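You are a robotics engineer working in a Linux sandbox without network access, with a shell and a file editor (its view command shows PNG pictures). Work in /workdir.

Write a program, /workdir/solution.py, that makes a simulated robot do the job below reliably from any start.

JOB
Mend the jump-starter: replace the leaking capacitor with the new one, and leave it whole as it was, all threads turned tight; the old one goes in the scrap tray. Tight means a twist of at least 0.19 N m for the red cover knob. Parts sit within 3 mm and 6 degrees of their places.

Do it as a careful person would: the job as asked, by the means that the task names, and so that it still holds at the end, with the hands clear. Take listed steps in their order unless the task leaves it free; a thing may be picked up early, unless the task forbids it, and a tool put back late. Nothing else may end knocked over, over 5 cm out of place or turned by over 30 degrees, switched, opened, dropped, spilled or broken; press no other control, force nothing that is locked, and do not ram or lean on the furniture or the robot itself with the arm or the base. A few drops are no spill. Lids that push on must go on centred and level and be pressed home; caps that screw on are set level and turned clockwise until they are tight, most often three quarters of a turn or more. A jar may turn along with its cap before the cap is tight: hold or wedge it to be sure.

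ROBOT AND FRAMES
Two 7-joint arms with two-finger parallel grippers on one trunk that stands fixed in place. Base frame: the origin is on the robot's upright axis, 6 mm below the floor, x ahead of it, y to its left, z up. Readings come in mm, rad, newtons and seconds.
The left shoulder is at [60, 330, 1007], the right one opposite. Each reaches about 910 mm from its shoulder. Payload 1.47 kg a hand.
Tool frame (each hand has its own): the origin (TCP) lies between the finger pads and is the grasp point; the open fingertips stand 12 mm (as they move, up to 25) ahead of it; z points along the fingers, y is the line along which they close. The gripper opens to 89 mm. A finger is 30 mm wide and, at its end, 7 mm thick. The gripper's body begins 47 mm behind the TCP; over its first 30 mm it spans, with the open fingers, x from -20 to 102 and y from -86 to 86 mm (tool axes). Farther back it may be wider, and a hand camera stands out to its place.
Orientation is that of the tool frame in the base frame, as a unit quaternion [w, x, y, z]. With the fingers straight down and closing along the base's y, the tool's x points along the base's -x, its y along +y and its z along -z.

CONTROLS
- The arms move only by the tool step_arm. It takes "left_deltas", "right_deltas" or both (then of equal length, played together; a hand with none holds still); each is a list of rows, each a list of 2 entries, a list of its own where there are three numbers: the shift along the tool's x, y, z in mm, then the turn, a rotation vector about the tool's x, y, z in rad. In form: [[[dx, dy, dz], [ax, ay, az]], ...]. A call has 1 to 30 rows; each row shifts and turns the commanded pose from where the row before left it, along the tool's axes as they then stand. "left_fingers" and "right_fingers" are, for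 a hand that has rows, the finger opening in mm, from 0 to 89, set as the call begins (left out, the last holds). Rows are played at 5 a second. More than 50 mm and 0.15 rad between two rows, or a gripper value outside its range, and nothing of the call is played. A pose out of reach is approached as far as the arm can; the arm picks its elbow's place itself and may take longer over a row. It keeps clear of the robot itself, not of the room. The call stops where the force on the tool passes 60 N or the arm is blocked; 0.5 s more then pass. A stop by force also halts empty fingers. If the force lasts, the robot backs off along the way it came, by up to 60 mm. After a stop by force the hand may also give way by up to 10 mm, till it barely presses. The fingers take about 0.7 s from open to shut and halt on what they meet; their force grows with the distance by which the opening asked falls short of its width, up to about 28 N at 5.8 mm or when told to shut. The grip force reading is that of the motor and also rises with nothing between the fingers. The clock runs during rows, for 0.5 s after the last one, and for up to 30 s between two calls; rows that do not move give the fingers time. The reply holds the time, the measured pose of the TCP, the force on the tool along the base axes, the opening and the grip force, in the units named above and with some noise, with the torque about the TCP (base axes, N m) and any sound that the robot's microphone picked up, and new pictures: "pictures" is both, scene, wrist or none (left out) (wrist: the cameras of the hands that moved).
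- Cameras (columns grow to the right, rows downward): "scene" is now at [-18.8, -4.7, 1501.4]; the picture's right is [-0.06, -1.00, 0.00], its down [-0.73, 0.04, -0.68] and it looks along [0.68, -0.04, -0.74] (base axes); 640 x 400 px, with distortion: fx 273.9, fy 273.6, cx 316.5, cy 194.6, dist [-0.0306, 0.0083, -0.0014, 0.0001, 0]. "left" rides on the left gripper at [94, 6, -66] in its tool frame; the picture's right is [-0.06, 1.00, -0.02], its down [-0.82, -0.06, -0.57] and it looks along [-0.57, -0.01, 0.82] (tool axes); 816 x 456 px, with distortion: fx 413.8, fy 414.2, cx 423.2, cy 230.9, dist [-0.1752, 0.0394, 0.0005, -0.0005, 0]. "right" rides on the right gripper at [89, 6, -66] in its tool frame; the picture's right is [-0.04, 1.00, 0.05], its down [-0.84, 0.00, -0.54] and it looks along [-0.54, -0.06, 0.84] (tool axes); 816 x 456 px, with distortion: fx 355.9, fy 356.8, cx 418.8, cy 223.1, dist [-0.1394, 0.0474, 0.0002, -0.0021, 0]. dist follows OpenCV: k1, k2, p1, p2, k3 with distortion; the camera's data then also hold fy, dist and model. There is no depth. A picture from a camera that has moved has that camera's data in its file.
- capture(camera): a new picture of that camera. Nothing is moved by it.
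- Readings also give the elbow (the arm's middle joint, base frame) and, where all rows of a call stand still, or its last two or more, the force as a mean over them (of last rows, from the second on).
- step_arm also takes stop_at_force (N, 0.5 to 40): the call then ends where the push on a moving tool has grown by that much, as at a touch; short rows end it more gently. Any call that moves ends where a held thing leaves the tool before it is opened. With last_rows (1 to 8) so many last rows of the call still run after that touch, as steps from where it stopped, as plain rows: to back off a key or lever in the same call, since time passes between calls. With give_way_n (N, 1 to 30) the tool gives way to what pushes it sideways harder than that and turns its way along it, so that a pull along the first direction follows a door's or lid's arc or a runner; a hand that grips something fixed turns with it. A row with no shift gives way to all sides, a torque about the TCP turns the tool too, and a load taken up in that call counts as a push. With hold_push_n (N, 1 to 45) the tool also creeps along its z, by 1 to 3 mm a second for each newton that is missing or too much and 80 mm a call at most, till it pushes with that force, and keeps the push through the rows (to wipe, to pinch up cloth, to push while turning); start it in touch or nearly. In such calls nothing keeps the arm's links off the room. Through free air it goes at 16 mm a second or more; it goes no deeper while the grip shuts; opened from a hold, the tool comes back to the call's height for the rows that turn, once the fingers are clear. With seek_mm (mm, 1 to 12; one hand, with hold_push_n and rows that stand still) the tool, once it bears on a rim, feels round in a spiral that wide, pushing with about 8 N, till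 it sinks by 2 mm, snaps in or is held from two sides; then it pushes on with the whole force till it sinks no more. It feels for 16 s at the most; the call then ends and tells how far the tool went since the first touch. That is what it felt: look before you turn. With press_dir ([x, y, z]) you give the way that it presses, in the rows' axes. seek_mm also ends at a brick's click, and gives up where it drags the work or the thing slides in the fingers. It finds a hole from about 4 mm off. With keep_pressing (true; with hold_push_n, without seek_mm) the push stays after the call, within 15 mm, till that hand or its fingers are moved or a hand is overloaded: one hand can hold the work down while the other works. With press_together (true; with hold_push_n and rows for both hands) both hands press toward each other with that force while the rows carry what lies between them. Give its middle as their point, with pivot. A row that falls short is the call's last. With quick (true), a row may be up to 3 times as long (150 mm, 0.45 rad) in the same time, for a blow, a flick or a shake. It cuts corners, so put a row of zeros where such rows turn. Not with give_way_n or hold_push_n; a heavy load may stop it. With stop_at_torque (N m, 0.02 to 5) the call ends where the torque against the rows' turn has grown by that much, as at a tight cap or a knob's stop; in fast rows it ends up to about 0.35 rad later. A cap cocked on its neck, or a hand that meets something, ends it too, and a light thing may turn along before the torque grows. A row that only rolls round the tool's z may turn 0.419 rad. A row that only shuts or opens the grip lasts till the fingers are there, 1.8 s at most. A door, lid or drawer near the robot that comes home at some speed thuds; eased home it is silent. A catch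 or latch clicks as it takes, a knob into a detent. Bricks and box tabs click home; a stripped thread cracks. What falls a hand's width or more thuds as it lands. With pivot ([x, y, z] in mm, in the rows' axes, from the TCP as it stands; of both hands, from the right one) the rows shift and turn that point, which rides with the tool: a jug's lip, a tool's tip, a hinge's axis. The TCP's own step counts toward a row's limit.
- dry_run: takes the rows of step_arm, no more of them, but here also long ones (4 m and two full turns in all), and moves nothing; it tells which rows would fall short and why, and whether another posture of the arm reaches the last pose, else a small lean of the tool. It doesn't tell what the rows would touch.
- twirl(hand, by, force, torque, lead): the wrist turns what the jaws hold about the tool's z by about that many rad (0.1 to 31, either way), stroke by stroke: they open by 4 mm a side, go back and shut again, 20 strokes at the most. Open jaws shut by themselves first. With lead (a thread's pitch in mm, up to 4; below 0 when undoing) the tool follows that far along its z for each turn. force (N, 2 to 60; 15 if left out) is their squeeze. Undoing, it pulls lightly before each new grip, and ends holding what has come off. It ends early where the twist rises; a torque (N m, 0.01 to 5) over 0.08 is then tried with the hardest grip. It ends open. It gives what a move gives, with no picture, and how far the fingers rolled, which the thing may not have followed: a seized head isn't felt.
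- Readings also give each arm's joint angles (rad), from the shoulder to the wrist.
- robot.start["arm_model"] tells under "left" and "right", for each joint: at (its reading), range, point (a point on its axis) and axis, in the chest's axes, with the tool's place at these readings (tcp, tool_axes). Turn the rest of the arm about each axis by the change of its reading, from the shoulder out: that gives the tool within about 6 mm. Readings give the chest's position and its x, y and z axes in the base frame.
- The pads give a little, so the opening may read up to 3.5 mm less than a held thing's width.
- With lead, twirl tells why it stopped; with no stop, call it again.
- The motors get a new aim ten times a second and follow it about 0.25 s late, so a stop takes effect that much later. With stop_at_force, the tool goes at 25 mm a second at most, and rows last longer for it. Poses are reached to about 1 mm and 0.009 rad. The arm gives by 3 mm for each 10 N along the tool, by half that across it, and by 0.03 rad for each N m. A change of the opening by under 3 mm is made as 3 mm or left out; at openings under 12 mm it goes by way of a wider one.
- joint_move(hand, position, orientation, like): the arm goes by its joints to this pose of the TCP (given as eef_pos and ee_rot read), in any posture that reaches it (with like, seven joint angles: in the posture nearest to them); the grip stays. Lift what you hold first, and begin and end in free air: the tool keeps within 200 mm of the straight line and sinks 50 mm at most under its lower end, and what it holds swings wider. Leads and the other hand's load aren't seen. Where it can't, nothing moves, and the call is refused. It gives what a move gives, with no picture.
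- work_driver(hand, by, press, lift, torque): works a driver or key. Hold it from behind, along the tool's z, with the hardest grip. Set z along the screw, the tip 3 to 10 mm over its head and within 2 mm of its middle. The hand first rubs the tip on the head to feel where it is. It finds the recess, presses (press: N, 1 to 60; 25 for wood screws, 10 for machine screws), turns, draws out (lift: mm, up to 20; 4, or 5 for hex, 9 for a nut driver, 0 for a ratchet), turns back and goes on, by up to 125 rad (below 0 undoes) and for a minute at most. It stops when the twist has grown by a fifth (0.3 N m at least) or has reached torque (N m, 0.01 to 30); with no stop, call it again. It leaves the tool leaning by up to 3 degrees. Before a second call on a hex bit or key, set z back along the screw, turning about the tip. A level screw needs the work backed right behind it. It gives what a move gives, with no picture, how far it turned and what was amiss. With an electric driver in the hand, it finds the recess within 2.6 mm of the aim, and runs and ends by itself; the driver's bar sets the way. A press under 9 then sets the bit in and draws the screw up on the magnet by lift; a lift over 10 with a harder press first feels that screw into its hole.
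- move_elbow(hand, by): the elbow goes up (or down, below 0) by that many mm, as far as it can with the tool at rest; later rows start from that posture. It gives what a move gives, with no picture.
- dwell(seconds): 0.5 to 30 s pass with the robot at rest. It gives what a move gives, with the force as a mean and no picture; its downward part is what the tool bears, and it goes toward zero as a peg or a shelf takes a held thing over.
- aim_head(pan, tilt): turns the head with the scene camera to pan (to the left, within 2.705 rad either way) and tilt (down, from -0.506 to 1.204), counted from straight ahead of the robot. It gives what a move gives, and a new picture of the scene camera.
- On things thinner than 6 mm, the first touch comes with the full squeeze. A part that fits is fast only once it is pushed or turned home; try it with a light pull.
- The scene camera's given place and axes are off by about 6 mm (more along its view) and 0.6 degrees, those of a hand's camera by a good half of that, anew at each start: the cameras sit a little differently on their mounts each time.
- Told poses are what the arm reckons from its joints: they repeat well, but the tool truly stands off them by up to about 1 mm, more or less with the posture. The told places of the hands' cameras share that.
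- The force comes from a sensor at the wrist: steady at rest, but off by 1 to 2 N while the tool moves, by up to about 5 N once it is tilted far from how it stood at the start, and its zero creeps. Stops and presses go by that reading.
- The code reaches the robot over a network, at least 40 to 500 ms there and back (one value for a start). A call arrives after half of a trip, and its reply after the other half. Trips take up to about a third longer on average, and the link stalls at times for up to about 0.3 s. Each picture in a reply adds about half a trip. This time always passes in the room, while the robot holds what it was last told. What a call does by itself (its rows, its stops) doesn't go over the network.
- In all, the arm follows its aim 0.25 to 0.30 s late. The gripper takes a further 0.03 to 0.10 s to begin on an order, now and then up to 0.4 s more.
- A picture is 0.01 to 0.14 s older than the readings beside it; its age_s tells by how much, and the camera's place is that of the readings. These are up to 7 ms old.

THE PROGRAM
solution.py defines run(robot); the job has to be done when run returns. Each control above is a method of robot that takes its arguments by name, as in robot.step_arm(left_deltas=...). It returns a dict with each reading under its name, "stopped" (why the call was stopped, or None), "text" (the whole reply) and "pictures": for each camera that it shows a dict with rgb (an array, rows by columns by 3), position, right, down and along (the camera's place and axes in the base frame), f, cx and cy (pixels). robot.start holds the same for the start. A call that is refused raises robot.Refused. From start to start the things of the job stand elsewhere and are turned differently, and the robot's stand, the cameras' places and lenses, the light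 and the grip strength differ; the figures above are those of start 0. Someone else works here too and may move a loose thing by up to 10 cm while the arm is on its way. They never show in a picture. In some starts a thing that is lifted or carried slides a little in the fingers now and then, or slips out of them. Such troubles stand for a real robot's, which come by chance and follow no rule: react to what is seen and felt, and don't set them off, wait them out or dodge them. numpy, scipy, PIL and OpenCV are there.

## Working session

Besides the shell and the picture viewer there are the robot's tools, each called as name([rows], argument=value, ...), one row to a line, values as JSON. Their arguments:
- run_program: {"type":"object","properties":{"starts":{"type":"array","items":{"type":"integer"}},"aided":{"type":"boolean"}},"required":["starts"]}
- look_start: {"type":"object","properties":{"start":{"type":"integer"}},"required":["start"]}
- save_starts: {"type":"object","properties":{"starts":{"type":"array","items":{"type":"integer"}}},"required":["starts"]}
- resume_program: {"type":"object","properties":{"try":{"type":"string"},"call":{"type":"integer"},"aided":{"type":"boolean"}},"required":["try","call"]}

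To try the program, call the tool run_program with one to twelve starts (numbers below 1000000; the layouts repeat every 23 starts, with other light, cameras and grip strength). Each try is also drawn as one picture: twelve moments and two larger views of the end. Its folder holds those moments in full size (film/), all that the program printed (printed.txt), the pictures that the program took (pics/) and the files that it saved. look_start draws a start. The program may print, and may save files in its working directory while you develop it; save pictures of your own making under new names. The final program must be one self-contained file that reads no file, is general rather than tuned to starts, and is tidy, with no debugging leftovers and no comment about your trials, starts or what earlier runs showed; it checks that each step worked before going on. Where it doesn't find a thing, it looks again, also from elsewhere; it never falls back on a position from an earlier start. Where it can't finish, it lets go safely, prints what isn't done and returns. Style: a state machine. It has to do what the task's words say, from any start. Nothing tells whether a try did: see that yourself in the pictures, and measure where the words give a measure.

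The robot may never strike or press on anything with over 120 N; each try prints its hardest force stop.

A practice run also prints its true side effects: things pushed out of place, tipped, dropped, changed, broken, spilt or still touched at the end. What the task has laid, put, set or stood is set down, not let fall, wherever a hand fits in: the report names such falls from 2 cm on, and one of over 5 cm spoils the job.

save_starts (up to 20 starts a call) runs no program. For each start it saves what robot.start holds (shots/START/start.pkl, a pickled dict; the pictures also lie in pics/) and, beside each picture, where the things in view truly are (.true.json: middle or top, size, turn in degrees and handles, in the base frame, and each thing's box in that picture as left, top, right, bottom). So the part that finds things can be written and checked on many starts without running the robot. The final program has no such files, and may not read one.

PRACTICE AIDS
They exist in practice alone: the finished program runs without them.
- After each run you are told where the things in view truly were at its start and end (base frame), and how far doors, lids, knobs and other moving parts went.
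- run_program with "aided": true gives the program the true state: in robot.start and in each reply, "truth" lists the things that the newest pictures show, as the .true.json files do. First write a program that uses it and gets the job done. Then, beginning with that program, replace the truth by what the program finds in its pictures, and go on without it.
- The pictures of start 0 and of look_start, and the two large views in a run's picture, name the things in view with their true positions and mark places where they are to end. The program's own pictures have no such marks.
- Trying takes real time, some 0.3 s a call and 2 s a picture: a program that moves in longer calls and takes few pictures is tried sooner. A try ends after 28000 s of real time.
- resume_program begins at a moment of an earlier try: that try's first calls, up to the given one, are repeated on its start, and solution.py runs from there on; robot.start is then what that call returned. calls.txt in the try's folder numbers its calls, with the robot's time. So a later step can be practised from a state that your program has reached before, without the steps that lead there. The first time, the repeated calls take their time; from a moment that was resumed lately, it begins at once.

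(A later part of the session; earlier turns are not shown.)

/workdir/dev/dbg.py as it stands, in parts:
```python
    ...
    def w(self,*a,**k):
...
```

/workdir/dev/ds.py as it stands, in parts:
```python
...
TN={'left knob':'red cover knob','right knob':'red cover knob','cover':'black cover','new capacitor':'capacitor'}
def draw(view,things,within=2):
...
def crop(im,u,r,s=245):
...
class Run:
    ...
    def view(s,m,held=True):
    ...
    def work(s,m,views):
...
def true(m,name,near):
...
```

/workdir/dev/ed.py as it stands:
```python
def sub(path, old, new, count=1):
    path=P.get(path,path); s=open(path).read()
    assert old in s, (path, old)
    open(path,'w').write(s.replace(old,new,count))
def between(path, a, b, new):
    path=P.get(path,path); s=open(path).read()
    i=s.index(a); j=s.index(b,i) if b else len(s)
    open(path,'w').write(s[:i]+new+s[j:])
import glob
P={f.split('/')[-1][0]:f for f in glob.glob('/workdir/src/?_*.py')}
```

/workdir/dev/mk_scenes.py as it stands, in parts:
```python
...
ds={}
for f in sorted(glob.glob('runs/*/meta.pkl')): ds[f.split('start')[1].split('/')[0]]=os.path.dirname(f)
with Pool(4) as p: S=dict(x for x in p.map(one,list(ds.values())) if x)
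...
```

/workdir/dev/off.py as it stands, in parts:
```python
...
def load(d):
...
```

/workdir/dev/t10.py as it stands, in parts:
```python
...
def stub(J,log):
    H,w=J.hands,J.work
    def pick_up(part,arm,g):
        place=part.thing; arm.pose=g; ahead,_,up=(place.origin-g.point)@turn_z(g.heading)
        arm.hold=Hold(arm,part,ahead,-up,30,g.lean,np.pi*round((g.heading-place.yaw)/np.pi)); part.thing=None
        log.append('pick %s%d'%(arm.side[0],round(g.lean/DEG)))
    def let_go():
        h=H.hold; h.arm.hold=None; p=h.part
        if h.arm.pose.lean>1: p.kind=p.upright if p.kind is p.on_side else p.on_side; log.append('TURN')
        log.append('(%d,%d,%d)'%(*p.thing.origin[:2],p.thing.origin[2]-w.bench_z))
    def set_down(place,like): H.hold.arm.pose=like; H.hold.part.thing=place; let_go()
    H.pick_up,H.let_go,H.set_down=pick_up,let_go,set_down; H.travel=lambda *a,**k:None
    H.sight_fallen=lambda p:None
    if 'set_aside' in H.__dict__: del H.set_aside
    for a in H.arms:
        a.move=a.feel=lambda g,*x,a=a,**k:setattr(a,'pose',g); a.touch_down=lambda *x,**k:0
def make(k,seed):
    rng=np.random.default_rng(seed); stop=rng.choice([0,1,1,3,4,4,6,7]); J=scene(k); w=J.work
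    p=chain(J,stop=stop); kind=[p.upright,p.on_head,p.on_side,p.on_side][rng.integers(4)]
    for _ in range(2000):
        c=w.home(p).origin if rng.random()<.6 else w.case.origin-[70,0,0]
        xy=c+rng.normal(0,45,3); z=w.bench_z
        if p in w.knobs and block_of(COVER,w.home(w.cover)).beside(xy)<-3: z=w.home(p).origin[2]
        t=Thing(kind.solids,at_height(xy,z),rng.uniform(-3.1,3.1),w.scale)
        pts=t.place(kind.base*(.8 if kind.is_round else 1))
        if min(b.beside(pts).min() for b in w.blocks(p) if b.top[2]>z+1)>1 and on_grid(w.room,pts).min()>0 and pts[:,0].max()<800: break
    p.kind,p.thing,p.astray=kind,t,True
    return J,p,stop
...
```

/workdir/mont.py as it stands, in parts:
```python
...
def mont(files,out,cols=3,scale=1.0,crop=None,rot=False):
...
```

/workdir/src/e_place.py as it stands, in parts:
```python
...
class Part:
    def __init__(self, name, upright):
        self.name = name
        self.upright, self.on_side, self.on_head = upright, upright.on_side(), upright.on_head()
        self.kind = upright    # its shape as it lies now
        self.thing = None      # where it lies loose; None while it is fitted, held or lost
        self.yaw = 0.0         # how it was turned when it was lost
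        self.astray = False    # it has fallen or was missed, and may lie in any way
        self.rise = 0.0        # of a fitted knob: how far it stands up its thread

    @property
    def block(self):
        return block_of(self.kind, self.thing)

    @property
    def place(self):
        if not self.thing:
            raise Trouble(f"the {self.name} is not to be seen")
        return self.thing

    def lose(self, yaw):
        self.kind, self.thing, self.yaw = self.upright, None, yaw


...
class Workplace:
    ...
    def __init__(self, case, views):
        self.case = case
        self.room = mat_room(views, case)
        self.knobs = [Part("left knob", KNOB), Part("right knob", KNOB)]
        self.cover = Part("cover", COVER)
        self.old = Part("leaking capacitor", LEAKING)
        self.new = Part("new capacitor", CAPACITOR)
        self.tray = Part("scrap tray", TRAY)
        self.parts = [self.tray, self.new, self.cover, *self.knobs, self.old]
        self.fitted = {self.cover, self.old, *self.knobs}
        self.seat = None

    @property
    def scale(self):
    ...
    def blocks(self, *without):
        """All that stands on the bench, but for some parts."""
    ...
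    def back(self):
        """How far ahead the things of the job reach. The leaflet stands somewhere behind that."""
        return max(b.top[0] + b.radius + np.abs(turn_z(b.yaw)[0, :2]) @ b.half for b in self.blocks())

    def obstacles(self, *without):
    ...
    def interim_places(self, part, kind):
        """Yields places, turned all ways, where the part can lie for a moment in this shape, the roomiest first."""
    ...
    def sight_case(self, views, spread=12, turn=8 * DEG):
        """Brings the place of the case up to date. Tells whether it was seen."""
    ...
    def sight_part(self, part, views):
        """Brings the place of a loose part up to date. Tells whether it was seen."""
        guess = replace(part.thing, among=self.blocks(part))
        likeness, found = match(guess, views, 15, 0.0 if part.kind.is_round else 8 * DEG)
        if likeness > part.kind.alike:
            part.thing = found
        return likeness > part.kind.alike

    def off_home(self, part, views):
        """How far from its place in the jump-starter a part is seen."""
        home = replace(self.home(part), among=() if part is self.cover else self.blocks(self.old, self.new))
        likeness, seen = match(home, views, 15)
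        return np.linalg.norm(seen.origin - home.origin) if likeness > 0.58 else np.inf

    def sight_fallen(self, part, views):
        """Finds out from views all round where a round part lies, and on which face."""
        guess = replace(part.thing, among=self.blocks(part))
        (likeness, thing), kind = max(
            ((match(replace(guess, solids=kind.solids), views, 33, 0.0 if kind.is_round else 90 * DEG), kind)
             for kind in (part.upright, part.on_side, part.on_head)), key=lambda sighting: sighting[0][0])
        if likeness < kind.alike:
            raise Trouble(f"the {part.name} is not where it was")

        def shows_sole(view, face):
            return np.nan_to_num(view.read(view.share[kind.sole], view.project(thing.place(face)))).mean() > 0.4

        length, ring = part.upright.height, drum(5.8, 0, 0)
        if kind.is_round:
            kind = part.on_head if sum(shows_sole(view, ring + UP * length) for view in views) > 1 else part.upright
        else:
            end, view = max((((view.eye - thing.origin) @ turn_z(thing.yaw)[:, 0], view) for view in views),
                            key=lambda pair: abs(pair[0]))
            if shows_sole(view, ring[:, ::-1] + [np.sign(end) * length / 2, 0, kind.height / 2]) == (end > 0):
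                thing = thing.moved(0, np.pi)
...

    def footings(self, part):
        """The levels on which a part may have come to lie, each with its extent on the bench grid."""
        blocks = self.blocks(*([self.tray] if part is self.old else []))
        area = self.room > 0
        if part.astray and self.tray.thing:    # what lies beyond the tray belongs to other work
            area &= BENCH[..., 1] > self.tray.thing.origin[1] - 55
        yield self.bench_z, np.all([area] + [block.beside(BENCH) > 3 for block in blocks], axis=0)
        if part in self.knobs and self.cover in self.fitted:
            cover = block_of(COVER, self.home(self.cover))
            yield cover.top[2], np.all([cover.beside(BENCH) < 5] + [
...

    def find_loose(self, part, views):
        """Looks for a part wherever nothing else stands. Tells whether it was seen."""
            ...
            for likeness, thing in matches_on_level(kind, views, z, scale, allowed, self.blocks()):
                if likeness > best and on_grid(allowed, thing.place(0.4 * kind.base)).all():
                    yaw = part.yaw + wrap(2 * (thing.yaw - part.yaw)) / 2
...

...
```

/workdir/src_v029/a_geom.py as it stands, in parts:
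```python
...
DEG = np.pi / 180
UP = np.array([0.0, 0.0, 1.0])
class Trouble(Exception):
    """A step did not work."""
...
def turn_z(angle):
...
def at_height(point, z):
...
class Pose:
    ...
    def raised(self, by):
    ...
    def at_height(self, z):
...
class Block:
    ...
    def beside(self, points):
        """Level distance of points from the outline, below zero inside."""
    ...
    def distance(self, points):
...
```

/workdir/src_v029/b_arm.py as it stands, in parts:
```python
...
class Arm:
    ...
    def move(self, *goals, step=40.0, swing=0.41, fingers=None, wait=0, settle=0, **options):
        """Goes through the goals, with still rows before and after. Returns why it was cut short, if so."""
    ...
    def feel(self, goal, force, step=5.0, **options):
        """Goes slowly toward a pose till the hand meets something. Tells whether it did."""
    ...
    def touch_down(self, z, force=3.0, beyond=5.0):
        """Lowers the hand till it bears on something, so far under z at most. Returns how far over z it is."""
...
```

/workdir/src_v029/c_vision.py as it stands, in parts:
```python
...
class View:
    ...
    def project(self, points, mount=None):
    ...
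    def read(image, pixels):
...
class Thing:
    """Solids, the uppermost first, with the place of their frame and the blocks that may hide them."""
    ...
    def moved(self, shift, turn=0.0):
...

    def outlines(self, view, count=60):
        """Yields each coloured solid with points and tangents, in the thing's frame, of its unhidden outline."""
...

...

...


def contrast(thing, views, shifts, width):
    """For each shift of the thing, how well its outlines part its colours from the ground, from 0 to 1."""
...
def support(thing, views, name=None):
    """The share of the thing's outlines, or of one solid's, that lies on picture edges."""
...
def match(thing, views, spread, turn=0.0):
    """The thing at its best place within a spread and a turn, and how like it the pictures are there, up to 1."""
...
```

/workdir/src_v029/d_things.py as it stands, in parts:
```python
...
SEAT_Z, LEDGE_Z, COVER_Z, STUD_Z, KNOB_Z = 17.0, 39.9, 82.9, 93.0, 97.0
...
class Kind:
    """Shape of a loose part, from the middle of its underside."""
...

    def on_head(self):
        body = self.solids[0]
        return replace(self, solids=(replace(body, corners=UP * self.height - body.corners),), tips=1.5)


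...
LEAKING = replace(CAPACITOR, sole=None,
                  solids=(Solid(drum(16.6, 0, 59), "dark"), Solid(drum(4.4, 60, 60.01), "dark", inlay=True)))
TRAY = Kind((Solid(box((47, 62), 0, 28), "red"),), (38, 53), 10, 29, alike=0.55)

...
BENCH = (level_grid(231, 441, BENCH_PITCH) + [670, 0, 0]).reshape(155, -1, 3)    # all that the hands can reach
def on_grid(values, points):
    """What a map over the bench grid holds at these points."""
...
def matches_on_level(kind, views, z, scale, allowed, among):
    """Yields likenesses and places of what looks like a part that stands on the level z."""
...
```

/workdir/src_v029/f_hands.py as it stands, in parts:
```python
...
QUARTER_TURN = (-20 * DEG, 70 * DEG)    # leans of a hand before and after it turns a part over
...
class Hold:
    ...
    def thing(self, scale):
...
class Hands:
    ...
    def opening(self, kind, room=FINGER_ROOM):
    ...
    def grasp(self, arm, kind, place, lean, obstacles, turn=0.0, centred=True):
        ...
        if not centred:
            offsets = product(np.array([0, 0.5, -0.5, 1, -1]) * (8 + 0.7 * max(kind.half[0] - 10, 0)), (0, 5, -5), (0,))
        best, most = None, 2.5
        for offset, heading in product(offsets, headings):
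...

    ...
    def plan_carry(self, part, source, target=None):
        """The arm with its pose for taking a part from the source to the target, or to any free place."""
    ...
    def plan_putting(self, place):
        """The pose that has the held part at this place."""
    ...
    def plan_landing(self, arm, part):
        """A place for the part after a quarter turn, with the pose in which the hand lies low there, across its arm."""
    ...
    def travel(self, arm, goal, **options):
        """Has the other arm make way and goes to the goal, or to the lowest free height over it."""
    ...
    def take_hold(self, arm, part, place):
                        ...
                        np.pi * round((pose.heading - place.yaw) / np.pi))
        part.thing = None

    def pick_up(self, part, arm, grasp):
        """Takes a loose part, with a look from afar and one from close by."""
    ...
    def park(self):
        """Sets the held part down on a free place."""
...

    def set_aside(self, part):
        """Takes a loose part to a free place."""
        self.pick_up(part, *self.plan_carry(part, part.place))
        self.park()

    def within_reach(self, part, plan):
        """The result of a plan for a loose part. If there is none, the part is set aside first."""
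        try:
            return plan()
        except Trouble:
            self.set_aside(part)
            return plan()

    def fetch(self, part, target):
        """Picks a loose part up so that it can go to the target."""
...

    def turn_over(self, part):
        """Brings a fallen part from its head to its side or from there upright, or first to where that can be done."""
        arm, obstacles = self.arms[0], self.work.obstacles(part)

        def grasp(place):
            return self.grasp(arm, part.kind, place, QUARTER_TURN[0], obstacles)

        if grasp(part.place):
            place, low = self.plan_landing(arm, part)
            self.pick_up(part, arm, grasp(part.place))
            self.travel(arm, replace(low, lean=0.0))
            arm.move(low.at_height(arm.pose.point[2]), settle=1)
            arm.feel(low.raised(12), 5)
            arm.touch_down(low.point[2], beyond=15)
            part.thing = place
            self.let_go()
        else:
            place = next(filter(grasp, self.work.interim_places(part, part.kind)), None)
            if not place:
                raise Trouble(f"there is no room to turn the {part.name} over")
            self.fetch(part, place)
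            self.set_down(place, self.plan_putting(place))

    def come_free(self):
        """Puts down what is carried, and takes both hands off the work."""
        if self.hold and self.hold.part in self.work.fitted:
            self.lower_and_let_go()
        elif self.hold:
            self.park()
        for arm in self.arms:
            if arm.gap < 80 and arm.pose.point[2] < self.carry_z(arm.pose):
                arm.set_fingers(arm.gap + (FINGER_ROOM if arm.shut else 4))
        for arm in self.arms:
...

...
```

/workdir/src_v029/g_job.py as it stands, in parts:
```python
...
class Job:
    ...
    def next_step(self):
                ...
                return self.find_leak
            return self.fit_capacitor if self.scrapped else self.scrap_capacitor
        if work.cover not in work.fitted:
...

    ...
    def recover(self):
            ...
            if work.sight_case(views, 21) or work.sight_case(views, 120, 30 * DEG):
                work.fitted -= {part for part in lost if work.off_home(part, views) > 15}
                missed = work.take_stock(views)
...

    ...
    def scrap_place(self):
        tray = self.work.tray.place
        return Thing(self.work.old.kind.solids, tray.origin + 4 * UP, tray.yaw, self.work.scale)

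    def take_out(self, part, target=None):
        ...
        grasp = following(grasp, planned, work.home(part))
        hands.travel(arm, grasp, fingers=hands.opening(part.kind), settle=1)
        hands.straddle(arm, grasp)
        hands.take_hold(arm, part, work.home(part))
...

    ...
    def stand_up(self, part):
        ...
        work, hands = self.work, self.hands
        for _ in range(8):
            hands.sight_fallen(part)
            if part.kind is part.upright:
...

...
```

```bash
cd /workdir && grep -h "leaflet" -r shots/*/pics/*scene*.true.json >/dev/null 2>&1; python3 - <<'E'
import json,glob,pickle,numpy as np
S=pickle.load(open('dev/scenes.pkl','rb')); L={k%23:S[k] for k in sorted(S)}
for k in range(23):
    T={}
    for f in glob.glob('shots/%d/**/*.true.json'%k,recursive=True)+glob.glob('shots/%d/**/*.true.json'%(k+23),recursive=True):
        j=json.load(open(f)); j=j if isinstance(j,list) else j.get('things',j)
        for t in j:
            if t['name']=='leaflet' and 'centre' in t: T[round(t['centre'][1]/50)]=(t['centre'],t.get('size'),t['yaw'],t.get('tilt'))
    print(k,L[k]['case'][0].round(),L[k]['cap'][:2].round(),sorted(T.values(),key=lambda t:-t[0][1])[:1])
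E
grep -h "FIND \(left\|right\|new\|leak\|cover\).*err" runs/02[5-8]*/log.txt | grep -v "new capacitor up.*tilt 0" | sed 's/ srch.*//; s/err.*tilt/tilt/' | awk '!s[substr($0,1,36)]++' | cut -c9-80 | head -40
```

```text
0 [708.  67. 748.] [601. 201.] []
1 [702. 151. 743.] [803. 196.] []
2 [643.   9. 733.] [553.   7.] [([830.0, 11.0, 866.0], [420.0, 193.0, 265.0], -90.0, 0)]
3 [672. 149. 737.] [771. 218.] []
4 [707.  44. 749.] [692. 230.] []
5 [696.  72. 736.] [806. 148.] []
6 [673. 136. 739.] [572. 260.] []
7 [668. -33. 730.] [664. 132.] []
8 [686. -15. 735.] [638. 136.] []
9 [687.  66. 739.] [599.   9.] []
10 [655. 211. 747.] [549. 247.] []
11 [684.  -5. 735.] [806.  21.] []
12 [718.  79. 748.] [608. 189.] []
13 [697. -43. 736.] [716. 144.] []
14 [681. -24. 730.] [733. 163.] [([934.0, -132.0, 863.0], [420.0, 193.0, 265.0], -85.0, 0)]
15 [662.  62. 732.] [709. 238.] []
16 [670. -12. 738.] [559.  54.] []
17 [713. 121. 748.] [587. 105.] []
18 [692.  98. 746.] [564.  39.] []
19 [689. 137. 749.] [608.  80.] []
20 [693. 158. 741.] [553. 125.] []
21 [666. 186. 745.] [551. 212.] []
22 [661. -42. 751.] [687.  97.] []
leaking capacitor side ('[595.3 -195.4 749.0]', 'tilt 0')
left knob up ('[690.1 315.5 740.9]', 'tilt 0')
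right knob up ('[565.3 57.7 751.1]', 'tilt 180')
left knob side ('[637.5 181.6 749.2]', 'tilt 90')
cover up ('[605.7 259.8 746.9]', 'tilt 0')
right knob up ('[586.0 277.8 741.1]', 'tilt 0')
right knob up ('[627.6 254.2 741.1]', 'tilt 180')
new capacitor side ('[553.7 111.9 751.2]', 'tilt 90')
right knob up ('[573.7 -49.9 738.7]', 'tilt 0')
cover up ('[594.7 141.0 738.7]', 'tilt 0')
leaking capacitor side ('[833.1 -26.0 738.7]', 'tilt 0')
new capacitor side ('[565.1 241.1 747.4]', 'tilt 91')
left knob side ('[658.3 252.9 835.7]', 'tilt 90')
right knob up ('[548.7 -97.6 734.9]', 'tilt 180')
```

```bash
cd /workdir && python3 - <<'E'
exec(open('dev/ed.py').read())
sub('d','''    def on_head(self):
''','''    def crosswise(self):
        """The same shape in a frame that is turned by a quarter, so that the fingers take it by its ends."""
        return replace(self, solids=tuple(replace(s, corners=s.corners @ turn_z(90 * DEG)) for s in self.solids),
                       half=self.half[::-1])

    def on_head(self):
''')
between('f','    def set_aside(self','    def within_reach','''    def set_aside(self, part):
        """Takes a loose part to a free place, one that lies on its side by its ends if need be."""
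        try:
            plan = self.plan_carry(part, part.place)
        except Trouble:
            if part.kind is not part.on_side:
                raise
            part.kind = part.kind.crosswise()
            part.thing = replace(part.thing.moved(0, 90 * DEG), solids=part.kind.solids)
            plan = self.plan_carry(part, part.place)
        self.pick_up(part, *plan)
        self.park()

''')
sub('f','''            offsets = product(np.array([0, 0.5, -0.5, 1, -1]) * (8 + 0.7 * max(kind.half[0] - 10, 0)), (0, 5, -5), (0,))
''','''            along = np.array([0, 0.5, -0.5, 1, -1]) * (8 + 0.7 * max(kind.half[0] - 10, 0))
            offsets = product(along, (0, 5, -5), (0, 0.25 * kind.height))
''')
E
sed -i 's/kind=\[p.upright,p.on_head,p.on_side,p.on_side\]\[rng.integers(4)\]/kind=[p.upright,p.on_head,p.on_side][rng.choice(3,p=[.4,.4,.2] if p in w.knobs else [.25,.05,.7])]/' dev/t10.py
sed -i 's/    H.sight_fallen=lambda p:None/    def sf(p):\n        if p.kind not in () and all(p.kind is not q for q in (p.upright,p.on_side,p.on_head)): p.kind=p.on_side; p.thing=replace(p.thing.moved(0,-90*DEG),solids=p.kind.solids); log.append("X")\n    H.sight_fallen=sf/' dev/t10.py
OMP_NUM_THREADS=1 timeout 570 python3 dev/t10.py 0 5
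```

```text
101 101 st1 right knob up rel(-33,-65,0) yaw23 gap9 5s  FAIL no hand gets at the right knob
82 82 st4 new capacitor side rel(-43,-64,0) yaw-95 gap2 4s  FAIL no hand gets at the new capacitor
87 87 st4 new capacitor side rel(-60,102,0) yaw162 gap14 7s pick l12 (571,33,0) FAIL no hand gets at the new capacitor
90 90 st4 new capacitor side rel(-104,-62,0) yaw-122 gap5 5s pick l20 (553,219,0) FAIL no hand gets at the new capacitor
91 91 st4 new capacitor side rel(-23,-88,0) yaw84 gap19 6s pick r20 (553,111,0) FAIL no hand gets at the new capacitor
96 1096 st4 new capacitor side rel(-100,86,0) yaw-172 gap1 7s  FAIL no hand gets at the new capacitor
82 1082 st4 new capacitor side rel(-61,-71,0) yaw-75 gap2 4s  FAIL no hand gets at the new capacitor
90 1090 st1 right knob up rel(-86,-65,0) yaw65 gap7 4s  FAIL no hand gets at the right knob
72 2072 st4 new capacitor side rel(-18,-81,0) yaw-75 gap13 4s  FAIL no hand gets at the new capacitor
200 2200 st0 left knob up rel(-54,-74,0) yaw-118 gap14 3s  FAIL no hand gets at the left knob
209 3209 st4 new capacitor side rel(-65,-79,0) yaw-78 gap16 6s pick r24 (541,-3,0) FAIL no hand gets at the new capacitor
72 3072 st4 new capacitor side rel(45,-79,0) yaw119 gap7 4s  FAIL no hand gets at the new capacitor
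100 3100 st4 new capacitor side rel(-58,-67,0) yaw-84 gap2 4s  FAIL no hand gets at the new capacitor
103 3103 st4 new capacitor side rel(-88,-74,0) yaw97 gap1 5s pick r24 (553,-177,0) FAIL no hand gets at the new capacitor
84 3084 st4 new capacitor side rel(-115,-80,0) yaw78 gap1 4s  FAIL no hand gets at the new capacitor
200 3200 st4 new capacitor side rel(-111,-55,0) yaw46 gap2 6s pick r20 (553,-141,0) FAIL no hand gets at the new capacitor
109 3109 st3 leaking capacitor side rel(-17,82,0) yaw93 gap7 5s  FAIL no hand gets at the leaking capacitor
82 4082 st4 new capacitor side rel(-128,-67,0) yaw-146 gap5 3s pick r28 FAIL the right hand does not get the new capacitor to its place
84 4084 st4 new capacitor side rel(-44,-68,0) yaw-98 gap9 5s pick l24 (589,237,0) FAIL no hand gets at the new capacitor
87 4087 st3 leaking capacitor head rel(-43,144,0) yaw-154 gap3 20s  FAIL no hand gets at the leaking capacitor
91 4091 st4 new capacitor head rel(-134,-50,0) yaw125 gap13 6s pick r20 FAIL the right hand does not get the new capacitor to its place
21 of 115
```

```bash
cd /workdir && python3 - <<'E'
exec(open('dev/ed.py').read())
sub('e','''        return max(b.top[0] + b.radius + np.abs(turn_z(b.yaw)[0, :2]) @ b.half for b in self.blocks())
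''','''        return max(self.reached, *(b.top[0] + b.radius + np.abs(turn_z(b.yaw)[0, :2]) @ b.half for b in self.blocks()))
''')
sub('e','''        self.seat = None

''','''        self.seat = None      # of the leaking capacitor
        self.reached = 0.0    # how far ahead things stood when the last one was taken

''')
sub('f','''        part.thing = None

    def pick_up''','''        self.work.reached = self.work.back
        part.thing = None

    def pick_up''')
sub('dev/t10.py','part.thing=None\n        log','w.reached=w.back; part.thing=None\n        log')
E
grep -n "sight_fallen" dev/t10.py; grep -n "sight_fallen" src/g_job.py; sed -n 16,22p dev/t10.py
```

```text
18:    H.sight_fallen=sf
346:            hands.sight_fallen(part)
    def sf(p):
        if p.kind not in () and all(p.kind is not q for q in (p.upright,p.on_side,p.on_head)): p.kind=p.on_side; p.thing=replace(p.thing.moved(0,-90*DEG),solids=p.kind.solids); log.append("X")
    H.sight_fallen=sf
    if 'set_aside' in H.__dict__: del H.set_aside
    for a in H.arms:
        a.move=a.feel=lambda g,*x,a=a,**k:setattr(a,'pose',g); a.touch_down=lambda *x,**k:0
def make(k,seed):
```

```bash
cd /workdir && python3 - <<'E'
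exec(open('dev/ed.py').read())
between('f','    def turn_over(self','    def come_free','''    def turn_over(self, part):
        """Brings a fallen part from its head to its side or from there upright, or first to where that can be done."""
        arm, obstacles = self.arms[0], self.work.obstacles(part)

        def grasp(place):
            return self.grasp(arm, part.kind, place, QUARTER_TURN[0], obstacles)

        if not grasp(part.place):
            self.shift(part, next(filter(grasp, self.work.interim_places(part, part.kind)), None))
            return
        place, low = self.plan_landing(arm, part)
        self.pick_up(part, arm, grasp(part.place))
        self.travel(arm, replace(low, lean=0.0))
        arm.move(low.at_height(arm.pose.point[2]), settle=1)
        arm.feel(low.raised(12), 5)
        arm.touch_down(low.point[2], beyond=15)
        part.thing = place
        self.let_go()

    def shift(self, part, place):
        """Takes a loose part to a place where it can be turned over, or else as far as a free place."""
        if not place:
            raise Trouble(f"there is no room to turn the {part.name} over")
        try:
            plan = self.plan_carry(part, part.place, place)
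        except Trouble:
            self.set_aside(part)
        else:
            self.pick_up(part, *plan)
            self.set_down(place, self.plan_putting(place))

''')
sub('g','''        for _ in range(8):
            hands.sight_fallen''','''        for _ in range(10):
            hands.sight_fallen''')
sub('e','''        if likeness > part.kind.alike:
            part.thing = found
        return likeness > part.kind.alike
''','''        seen = likeness > part.kind.alike and found.stands_free
        if seen:
            part.thing = found
        return seen
''')
between('e','        (likeness, thing), kind = max(','        def shows_sole','''        sightings = [(*match(replace(guess, solids=kind.solids), views, 33, 0.0 if kind.is_round else 90 * DEG), kind)
                     for kind in (part.upright, part.on_side, part.on_head)]
        likeness, thing, kind = max(sightings, key=lambda sighting: sighting[0])
        if likeness < kind.alike or not thing.stands_free:
            raise Trouble(f"the {part.name} is not where it was")

''')
sub('c','''    def outlines(self, view''','''    @property
    def stands_free(self):
        """Whether its place is not that of another thing, which may look the same."""
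        return all(block.distance(self.origin + 6 * UP) > -4 for block in self.among)

    def outlines(self, view''')
E
cat > /tmp/p.py <<'E'
exec(open('/workdir/dev/ds.py').read())
R=Run('runs/028_start101')
ms=[m for m in R.M if 'recover' in m['why']]
ims=[]
for m in ms[-16:]:
    t=[t for t in m['truth'] if t['name']=='leaking capacitor']
    if not t: continue
    v=R.view(m); c=np.array(t[0]['centre']); th=Thing(LEAKING.solids,at_height(c,t[0]['foot_top_z'][0]),0,R.case[2])
    print(m['n'],c,t[0]['tilt'],t[0]['foot_top_z'],R.case[0][2],contrast(th,[v],np.zeros((1,3)),1.5),support(th,[v]))
    ims.append(crop(draw(v,[]),v.project(c),60))
mont(ims[:5],'/tmp/a.png',5)
E
python3 /tmp/p.py
```

```text
221 [ 684. -119.  773.] 0 [742.0, 803.0] 738.7276338986609 [0.65] 0.8072289156626506
223 [ 684. -119.  773.] 0 [742.0, 803.0] 738.7276338986609 [0.57] 0.9382716049382716
226 [ 684. -119.  773.] 0 [742.0, 803.0] 738.7276338986609 [0.64] 0.8823529411764706
228 [ 684. -119.  773.] 0 [742.0, 803.0] 738.7276338986609 [0.51] 0.8690476190476191
231 [ 684. -119.  773.] 0 [742.0, 803.0] 738.7276338986609 [0.65] 0.8313253012048193
233 [ 684. -119.  773.] 0 [742.0, 803.0] 738.7276338986609 [0.57] 0.9259259259259259
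236 [ 684. -119.  773.] 0 [742.0, 803.0] 738.7276338986609 [0.65] 0.8823529411764706
238 [ 684. -119.  773.] 0 [742.0, 803.0] 738.7276338986609 [0.55] 0.8690476190476191
241 [ 684. -119.  773.] 0 [742.0, 803.0] 738.7276338986609 [0.64] 0.8192771084337349
243 [ 684. -119.  773.] 0 [742.0, 803.0] 738.7276338986609 [0.6] 0.9259259259259259
246 [ 684. -119.  773.] 0 [742.0, 803.0] 738.7276338986609 [0.69] 0.8823529411764706
248 [ 684. -119.  773.] 0 [742.0, 803.0] 738.7276338986609 [0.52] 0.8690476190476191
251 [ 684. -119.  773.] 0 [742.0, 803.0] 738.7276338986609 [0.65] 0.8192771084337349
253 [ 684. -119.  773.] 0 [742.0, 803.0] 738.7276338986609 [0.57] 0.9382716049382716
256 [ 684. -119.  773.] 0 [742.0, 803.0] 738.7276338986609 [0.64] 0.8823529411764706
258 [ 684. -119.  773.] 0 [742.0, 803.0] 738.7276338986609 [0.52] 0.8690476190476191
```

View /tmp/a.png

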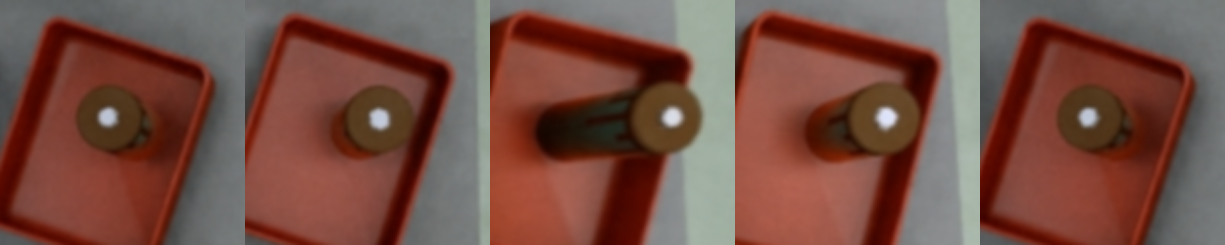

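```bash
cd /workdir && python3 - <<'E'
exec(open('dev/ed.py').read())
sub('e','''        blocks = self.blocks(*([self.tray] if part is self.old else []))
        area = self.room > 0
        if part.astray and self.tray.thing:    # what lies beyond the tray belongs to other work
            area &= BENCH[..., 1] > self.tray.thing.origin[1] - 55
        yield self.bench_z, np.all([area] + [block.beside(BENCH) > 3 for block in blocks], axis=0)
''','''        area = self.room > 0
        if (part.astray or part is self.old) and self.tray.thing:
            yield self.bench_z + TRAY_FLOOR, self.tray.block.beside(BENCH) < -5
            area &= BENCH[..., 1] > self.tray.thing.origin[1] - 55    # what lies beyond belongs to other work
        yield self.bench_z, np.all([area] + [block.beside(BENCH) > 3 for block in self.blocks()], axis=0)
''')
sub('d','''TRAY = Kind(''','''TRAY_FLOOR = 4.0
TRAY = Kind(''')
sub('g','tray.origin + 4 * UP','tray.origin + TRAY_FLOOR * UP')
E
cat > /tmp/p.py <<'E'
exec(open('/workdir/dev/t8.py').read())
def case(d,n0,name,seat=None):
    R=Run(d); S=[R.view(m) for m in R.M if 'survey' in m['why']][-12:]
    ms=[m for m in R.M if 'recover' in m['why'] and m['n']>=n0][:4]
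    w=R.work(ms[0],S); V=[R.view(m) for m in ms]; p=[p for p in w.parts if p.name==name][0]; p.astray=True; p.thing=None; w.fitted.discard(p)
    print(d,[t for t in ms[-1]['truth']+ms[1]['truth'] if t['name']==TN.get(name,name)][:1])
    return w,V,p
w,V,p=case('runs/028_start101',221,'leaking capacitor')
for kind,(z,al) in product((p.upright,p.on_side),w.footings(p)):
    print(z,[(round(l,2),t.origin[:2].round()) for l,t in matches_on_level(kind,V,z,w.scale,al,w.blocks())])
print(w.find_loose(p,V),p.thing.origin)
E
python3 /tmp/p.py; grep -n "inject\|^[a-z_]*:" runs/028_start109/log.txt | head -8; grep -n -A22 "inject: drop cover" runs/028_start109/log.txt | tail -22 | cut -c1-150
```

```text
runs/028_start101 [{'name': 'leaking capacitor', 'centre': [684.0, -119.0, 773.0], 'size': [33.0, 33.0, 61.0], 'yaw': -50.0, 'tilt': 0, 'foot_top_z': [742.0, 803.0]}]
742.7276338986609 [(np.float64(0.82), array([ 684., -119.]))]
738.7276338986609 [(np.float64(0.33), array([829., -40.])), (np.float64(0.35), array([833.,   5.])), (np.float64(0.32), array([875., 161.])), (np.float64(0.31), array([841.,  91.])), (np.float64(0.33), array([873., 162.])), (np.float64(0.27), array([683., -38.]))]
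742.7276338986609 [(np.float64(0.44), array([ 690., -123.])), (np.float64(0.39), array([ 689., -131.]))]
738.7276338986609 [(np.float64(0.52), array([833., -26.])), (np.float64(0.41), array([876., 145.])), (np.float64(0.43), array([866., 113.])), (np.float64(0.47), array([669., -37.]))]
True [ 683.84 -118.63  742.73]
120:inject: drop left knob
123:remove_knob: the left knob has slipped out of the fingers
350:inject: drop cover
352:remove_cover: the cover has slipped out of the fingers
403:put_right: the cover is not to be seen
454:put_right: the cover is not to be seen
505:put_right: the cover is not to be seen
556:put_right: the cover is not to be seen
351-294 l t666 travel/set_down/park [674.7 163.5 894.4] h81.3 l0.1 e[55.8 -67.2 0.6] F[-0.1 0.6 0.4] tw-0.01 g 85.5
352-remove_cover: the cover has slipped out of the fingers
353-295 l t669 withdraw/come_free/recover [561.9 429.5 969.4] h59.7 l-0.4 e[1.9 -0.5 -0.6] F[-0.2 0.5 0.3] tw-0.01 g 85.3
354-296 r t672 travel/overview/recover [595.2 -230.4 1059.5] h0.1 l27.8 e[0.2 -0.4 -0.5] F[0.1 1.6 0.6] tw-0.12 g 88.3
355-297 PIC right look/overview/recover
356-298 r t674 travel/overview/recover [594.1 -50.6 1059.6] h0.3 l27.8 e[-0.9 -0.6 -0.4] F[0.1 1.1 0.5] tw-0.08 g 88.3
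357-299 PIC right look/overview/recover
358-300 r t676 withdraw/travel/overview [561.1 -429.8 968.9] h-59.5 l-0.4 e[1.1 0.2 -1.1] F[-0.1 0.1 0.1] tw-0.00 g 88.3
359-301 l t680 travel/overview/recover [596.2 230.8 1059.6] h0.0 l28.0 e[1.2 0.8 -0.4] F[-0.2 0.6 0.4] tw-0.04 g 88.8
360-302 PIC left look/overview/recover
361-303 l t682 travel/overview/recover [595.6 50.7 1060.6] h-0.1 l28.0 e[0.6 0.7 0.6] F[-0.4 0.4 0.9] tw-0.03 g 88.8
362-304 PIC left look/overview/recover
363-   CASE True [712.8 119.8 748.1] 87.25 s1.081 err [-0.4 -0.1] yaw 0.3 z 1.1 tilt 0 srch 0.76[-7 0] sup 0.96
364-   PART True scrap tray [719.8 -71.3 748.1] err [2.8 -1.3] yaw -0.3 z 1.1 tilt 0 srch 0.70[-8 -1] sup 0.32 srch 0.76[1 0] sup 0.66
365-   PART True new capacitor [586.7 105.1 748.1] err [0.7 0.1] yaw 34.3 z 1.1 tilt 0 srch 0.63[0 1] sup 0.86
366-   PART True left knob [715.3 272.8 748.1] err [0.3 -0.2] yaw 47.8 z 1.1 tilt 0 srch 0.80[0 1] sup 0.81
367-   PART True right knob [618.6 39.1 748.1] err [0.6 0.1] yaw 7.0 z 1.1 tilt 0 srch 1.00[0 0] sup 1.00
368-   FIND cover up None srch 0.52[4 85] sup 0.45 srch 0.58[2 -62] sup 0.45 srch 0.49[-3 -1] sup 0.47 srch 0.42[8 -40] sup 0.71
369-305 l t694 withdraw/travel/overview [562.1 429.9 969.7] h59.9 l-0.1 e[2.1 -0.1 -0.3] F[0.2 0.4 0.8] tw0.00 g 88.8
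370-306 r t697 travel/overview/recover [700.1 -230.5 964.3] h0.3 l34.9 e[0.1 -0.5 -0.7] F[0.0 1.9 0.5] tw-0.17 g 88.3
371-307 PIC right look/overview/recover
372-308 r t699 travel/overview/recover [699.4 -49.9 964.6] h0.3 l34.9 e[-0.6 0.1 -0.4] F[0.2 1.8 1.0] tw-0.17 g 88.3
```

```bash
cd /workdir && python3 - <<'E'
exec(open('dev/ed.py').read())
sub('e','''        if (part.astray or part is self.old) and self.tray.thing:
            yield self.bench_z + TRAY_FLOOR, self.tray.block.beside(BENCH) < -5
            area &= BENCH[..., 1] > self.tray.thing.origin[1] - 55    # what lies beyond belongs to other work
        yield self.bench_z, np.all([area] + [block.beside(BENCH) > 3 for block in self.blocks()], axis=0)
''','''        if part.astray and self.tray.thing:    # what lies beyond the tray belongs to other work
            area &= BENCH[..., 1] > self.tray.thing.origin[1] - 55
        yield self.bench_z, np.all([area] + [block.beside(BENCH) > 3 for block in self.blocks()], axis=0)
        if part in (self.old, self.new) and self.tray.thing:
            yield self.bench_z + TRAY_FLOOR, self.tray.block.beside(BENCH) < -5
''')
sub('e',"if likeness > best and on_grid(","if likeness > best and thing.stands_free and on_grid(")
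between('e','    def off_home(self','    def sight_fallen','''    def off_home(self, part, views):
        """How far from its place in the jump-starter a part is seen. The cover may have stopped on the studs."""
        home = replace(self.home(part), among=() if part is self.cover else self.blocks(self.old, self.new))
        likeness, seen = match(home, views, 15)
        if part is self.cover and likeness < 0.58:
            likeness, seen = match(home.moved(UP * (STUD_Z - COVER_Z + 1) * self.scale), views, 15, 6 * DEG)
        return np.linalg.norm(seen.origin - home.origin) if likeness > 0.58 else np.inf

''')
sub('g','work.off_home(part, views) > 15','work.off_home(part, views) > 20')
E
python3 - <<'E'
s=open('/tmp/p.py').read()
open('/workdir/dev/t11.py','w').write(s[:s.index("w,V,p=case('runs")])
E
cat > /tmp/p.py <<'E'
exec(open('/workdir/dev/t11.py').read())
w,V,p=case('runs/028_start109',297,'cover'); w.fitted.add(p); print(w.sight_case(V,21),w.off_home(p,V))
h=w.home(p)
for z in (0,6,12,18): l,t=match(h.moved(UP*z),V,15,6*DEG); print(z,l,t.origin-h.origin,(t.yaw-h.yaw)/DEG)
l,t=match(h.moved(UP*12),V,15,6*DEG)
mont([crop(draw(v,[t]),v.project(h.origin),110,300) for v in V],'/tmp/a.png',4)
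E
python3 /tmp/p.py
```

```text
runs/028_start109 [{'name': 'black cover', 'centre': [706.0, 118.0, 824.0], 'size': [176.0, 53.0, 47.0], 'yaw': -92.0, 'tilt': 25, 'foot_top_z': [791.0, 857.0]}]
True 15.631972828656586
0 0.5402784877958752 [-6.72 -0.68  0.  ] 1.8013842755610991
6 0.6421235914355798 [-8.37 -2.03  6.  ] 1.3404451528686376
12 0.6435506882300834 [-9.76 -2.25 12.  ] 0.7046121836235609
18 0.5699737722350815 [-11.09  -1.51  18.  ] 0.65226226294527
```

View /tmp/a.png

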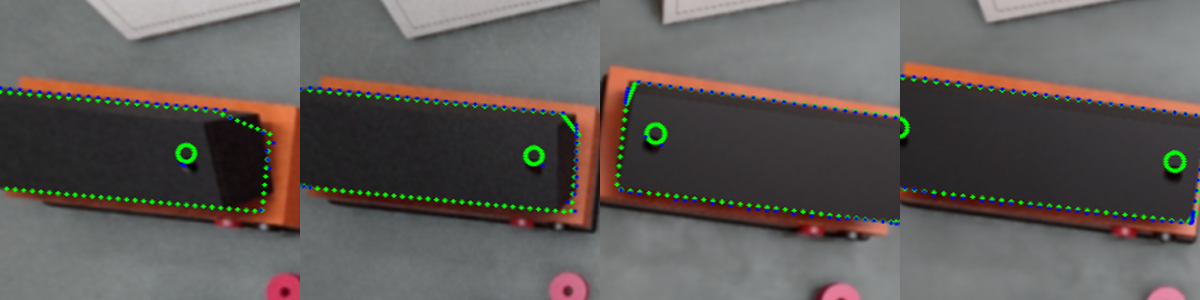

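```bash
cd /workdir && python3 - <<'E'
exec(open('dev/ed.py').read())
sub('g','''        hands.travel(arm, grasp, fingers=hands.opening(part.kind), settle=1)
''','''        askew = part is work.cover and part.astray
        hands.travel(arm, grasp, fingers=89 if askew else hands.opening(part.kind), settle=1)
''')
E
OMP_NUM_THREADS=1 timeout 570 python3 dev/t10.py 0 6
```

```text
101 101 st1 right knob up rel(-33,-65,0) yaw23 gap9 4s  FAIL no hand gets at the right knob
82 82 st4 new capacitor side rel(-43,-64,0) yaw-95 gap2 4s  FAIL no hand gets at the new capacitor
96 1096 st4 new capacitor side rel(-100,86,0) yaw-172 gap1 6s  FAIL no hand gets at the new capacitor
82 1082 st4 new capacitor side rel(-61,-71,0) yaw-75 gap2 4s  FAIL no hand gets at the new capacitor
90 1090 st1 right knob up rel(-86,-65,0) yaw65 gap7 4s  FAIL no hand gets at the right knob
72 2072 st4 new capacitor side rel(-18,-81,0) yaw-75 gap13 4s  FAIL no hand gets at the new capacitor
200 2200 st0 left knob up rel(-54,-74,0) yaw-118 gap14 3s  FAIL no hand gets at the left knob
72 3072 st4 new capacitor side rel(45,-79,0) yaw119 gap7 4s  FAIL no hand gets at the new capacitor
100 3100 st4 new capacitor side rel(-58,-67,0) yaw-84 gap2 4s  FAIL no hand gets at the new capacitor
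84 3084 st4 new capacitor side rel(-115,-80,0) yaw78 gap1 4s  FAIL no hand gets at the new capacitor
109 3109 st3 leaking capacitor side rel(-17,82,0) yaw93 gap7 5s  FAIL no hand gets at the leaking capacitor
87 4087 st3 leaking capacitor head rel(-43,144,0) yaw-154 gap3 19s  FAIL no hand gets at the leaking capacitor
209 5209 st1 right knob up rel(28,64,0) yaw-122 gap8 10s  FAIL no hand gets at the right knob
96 5096 st7 right knob side rel(-23,65,0) yaw-28 gap7 7s  FAIL no hand gets at the right knob
103 5103 st4 new capacitor side rel(-2,-78,0) yaw-115 gap3 4s  FAIL no hand gets at the new capacitor
91 5091 st1 right knob head rel(-45,-90,0) yaw29 gap28 6s  FAIL no hand gets at the right knob
16 of 138
```

```bash
cd /workdir && cat > /tmp/p.py <<'E'
exec(open('/workdir/dev/t8.py').read())
mat_room=lambda v,c:np.ones(BENCH.shape[:2])*50
def one(d):
    try:
        R=Run(d); out=d[5:]
        for why,sel in (('scrap_capacitor',slice(-1,None)),('inspect',slice(0,4))):
            ms=[m for m in R.M if why in m['why']][sel]
            if not ms: return ''
            V=[R.view(m) for m in ms]; w=R.work(ms[0],None)
            l,t=match(replace(w.old.thing,among=w.blocks(w.old)),V,15); tr=true(ms[0],'leaking capacitor',t.origin)
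            out+='  %.2f %s'%(l,tr and (t.origin[:2]-tr['centre'][:2]).round())
        return out
    except Exception as e: return ''
with Pool(2) as p: print('\n'.join(r for r in p.map(one,[os.path.dirname(f) for f in sorted(glob.glob('runs/*/meta.pkl'))]) if r))
E
OMP_NUM_THREADS=1 python3 /tmp/p.py
```

```text
025_start84  0.51 [ 1. -0.]  0.73 [ 2. -1.]
025_start85  0.78 [-0. -0.]  0.79 [-0.  1.]
025_start86  0.80 [ 1. -0.]  0.85 [ 0. -0.]
025_start87  0.84 [-0. -0.]  0.69 [-0. -0.]
025_start89  0.59 [0. 0.]  0.77 [0. 1.]
025_start90  0.73 [-0.  0.]  0.83 [-0. -0.]
025_start91  0.69 [-1.  1.]  0.61 [-1.  1.]
025_start93  0.65 [0. 0.]  0.77 [-1. -1.]
025_start96  0.58 [ 0. -1.]  0.79 [ 0. -0.]
030_start209  0.73 [ 0. -1.]  0.90 [ 0. -1.]
```

View /workdir/runs/029_start202/film.png

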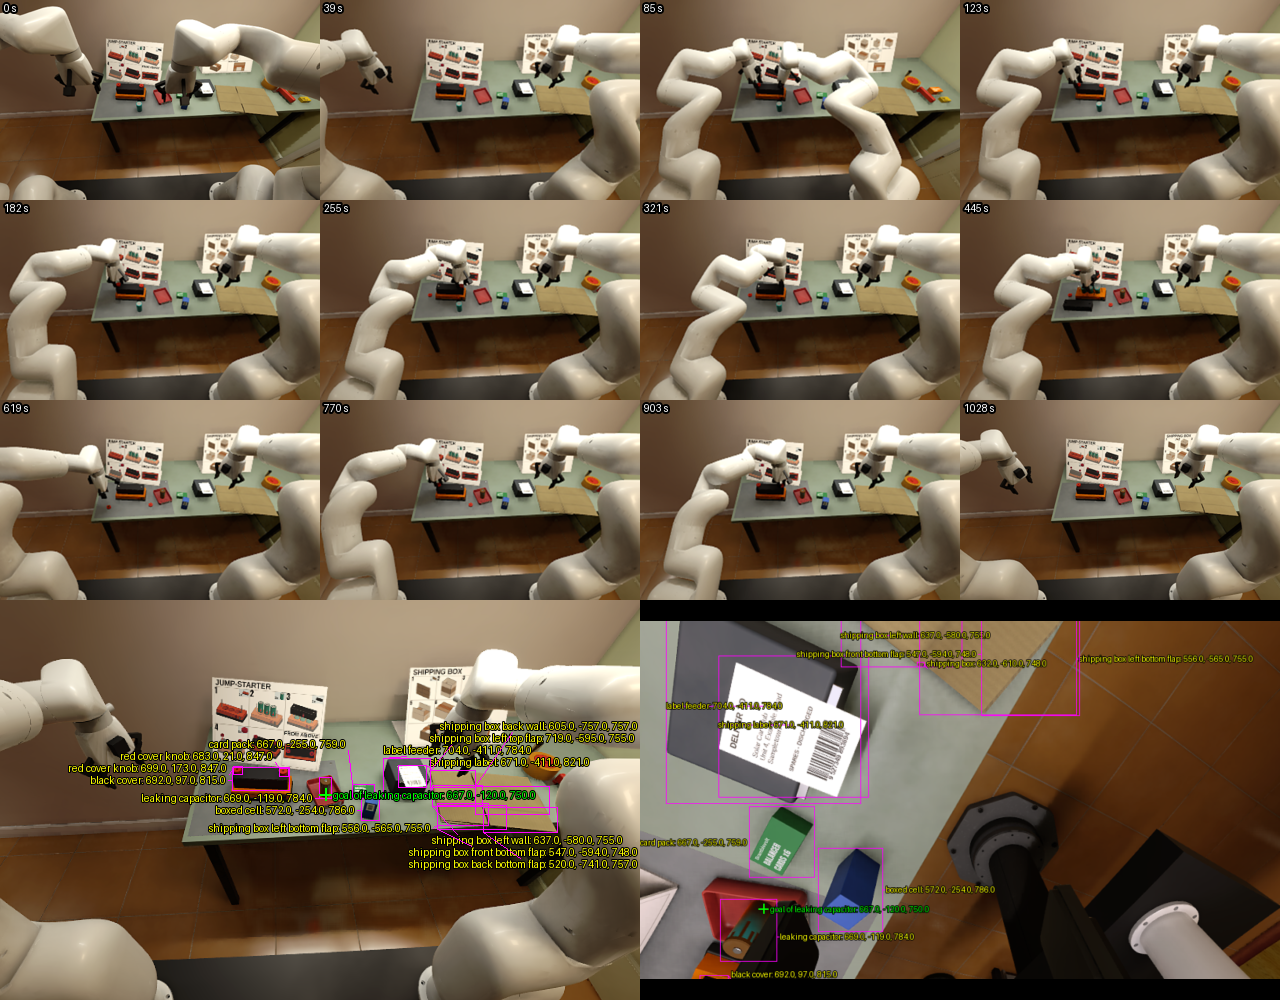

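```bash
cd /workdir && grep -h "PART True \(new\|leak\).*tilt 9\|FIND .*capacitor side.*tilt 9" runs/*/log.txt | sed 's/err.*tilt/tilt/' | cut -c1-230 | awk '{print substr($0,1,20), substr($0,length($0)-110)}' | head -12; grep -h "OFF" runs/025*/log.txt runs/030*/log.txt | cut -c1-70; python3 - <<'E'
import glob,sys; sys.path.insert(0,'.')
from mont import mont
d='runs/029_start202'
C=[l.split() for l in open(d+'/calls.txt') if 'capture' in l]
F=sorted([f for f in glob.glob(d+'/pics/*.png') if '/000_' not in f],key=lambda f:int(f.split('/')[-1].split('_')[0]))
sel=[(c[1],f) for c,f in zip(C,F) if 425<float(c[1])<500]
print(sel)
mont([f for _,f in sel],'/tmp/a.png',3,.5)
E
```

```text
   PART True new cap    PART True new capacitor [574.9 133.6 751.2] tilt 90 srch 0.87[0 1] sup 0.90
   PART True new cap    PART True new capacitor [575.1 132.9 751.2] tilt 90 srch 0.92[0 1] sup 0.87
   FIND new capacito ilt 90') srch 0.28[-4 2] sup 0.21 srch 0.28[-3 3] sup 0.28 srch 0.88[-15 8] sup 0.83 srch 0.88[12 -10] sup 0.83
   PART True new cap    PART True new capacitor [554.5 110.9 751.2] tilt 90 srch 0.83[1 -1] sup 0.87
   PART True new cap    PART True new capacitor [553.9 111.3 751.2] tilt 90 srch 0.79[1 1] sup 0.82
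   PART True new cap    PART True new capacitor [691.1 126.3 751.2] tilt 90 srch 0.81[1 1] sup 0.85
   PART True new cap    PART True new capacitor [691.8 126.4 751.2] tilt 90 srch 0.79[-1 0] sup 0.97
   FIND new capacito .02[0 0] sup 0.06 srch 0.02[-12 6] sup 0.19 srch 0.02[-6 0] sup 0.08 srch 0.02[0 0] sup 0.05 srch 0.99[9 -16] s
   PART True new cap    PART True new capacitor [565.2 241.1 747.4] tilt 91 srch 0.98[-1 0] sup 1.00
   PART True new cap    PART True new capacitor [565.5 241.1 747.4] tilt 91 srch 1.00[-1 0] sup 1.00
   PART True new cap    PART True new capacitor [592.6 368.9 747.4] tilt 91 srch 0.87[1 1] sup 0.90
   PART True new cap    PART True new capacitor [593.1 369.4 747.4] tilt 91 srch 0.84[-1 -1] sup 0.88
   OFF new capacitor 0.6 srch 0.99[1 0] sup 1.00
   OFF cover 0.6 srch 0.94[0 1] sup 0.82
   OFF new capacitor 0.4 srch 0.99[-1 0] sup 1.00
   OFF cover 0.4 srch 0.96[0 -1] sup 0.86
   OFF new capacitor 0.1 srch 0.89[0 -1] sup 1.00
   OFF cover 0.8 srch 0.96[0 1] sup 0.85
   OFF new capacitor inf srch 0.40[1 2] sup 0.50
   OFF new capacitor 0.6 srch 0.99[1 1] sup 1.00
   OFF new capacitor 0.6 srch 0.99[1 1] sup 1.00
   OFF cover 0.6 srch 0.90[0 2] sup 0.85
   OFF leaking capacitor inf srch 0.82[-9 14] sup 0.32
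   OFF new capacitor 0.6 srch 0.99[1 1] sup 1.00
   OFF cover 0.7 srch 0.94[0 -2] sup 0.87
   OFF new capacitor 0.1 srch 0.85[0 1] sup 1.00
   OFF cover 1.1 srch 0.98[0 2] sup 0.88
   OFF new capacitor 0.5 srch 0.99[0 1] sup 1.00
   OFF cover 0.8 srch 0.96[0 -2] sup 0.87
   OFF new capacitor 0.8 srch 0.99[1 0] sup 1.00
   OFF cover 1.0 srch 0.98[0 0] sup 0.88
   OFF new capacitor 0.1 srch 0.93[-1 -1] sup 1.00
   OFF cover 0.7 srch 0.99[1 2] sup 1.00
   OFF new capacitor 0.3 srch 0.52[1 0] sup 0.86
   OFF cover 0.5 srch 0.81[1 2] sup 0.78
[('437.5', 'runs/029_start202/pics/237_left.png'), ('454.4', 'runs/029_start202/pics/247_left.png'), ('460.9', 'runs/029_start202/pics/250_right.png'), ('463.2', 'runs/029_start202/pics/252_right.png'), ('469.1', 'runs/029_start202/pics/255_left.png'), ('471.3', 'runs/029_start202/pics/258_left.png'), ('474.5', 'runs/029_start202/pics/260_left.png'), ('478.1', 'runs/029_start202/pics/262_left.png'), ('483.3', 'runs/029_start202/pics/265_left.png')]
```

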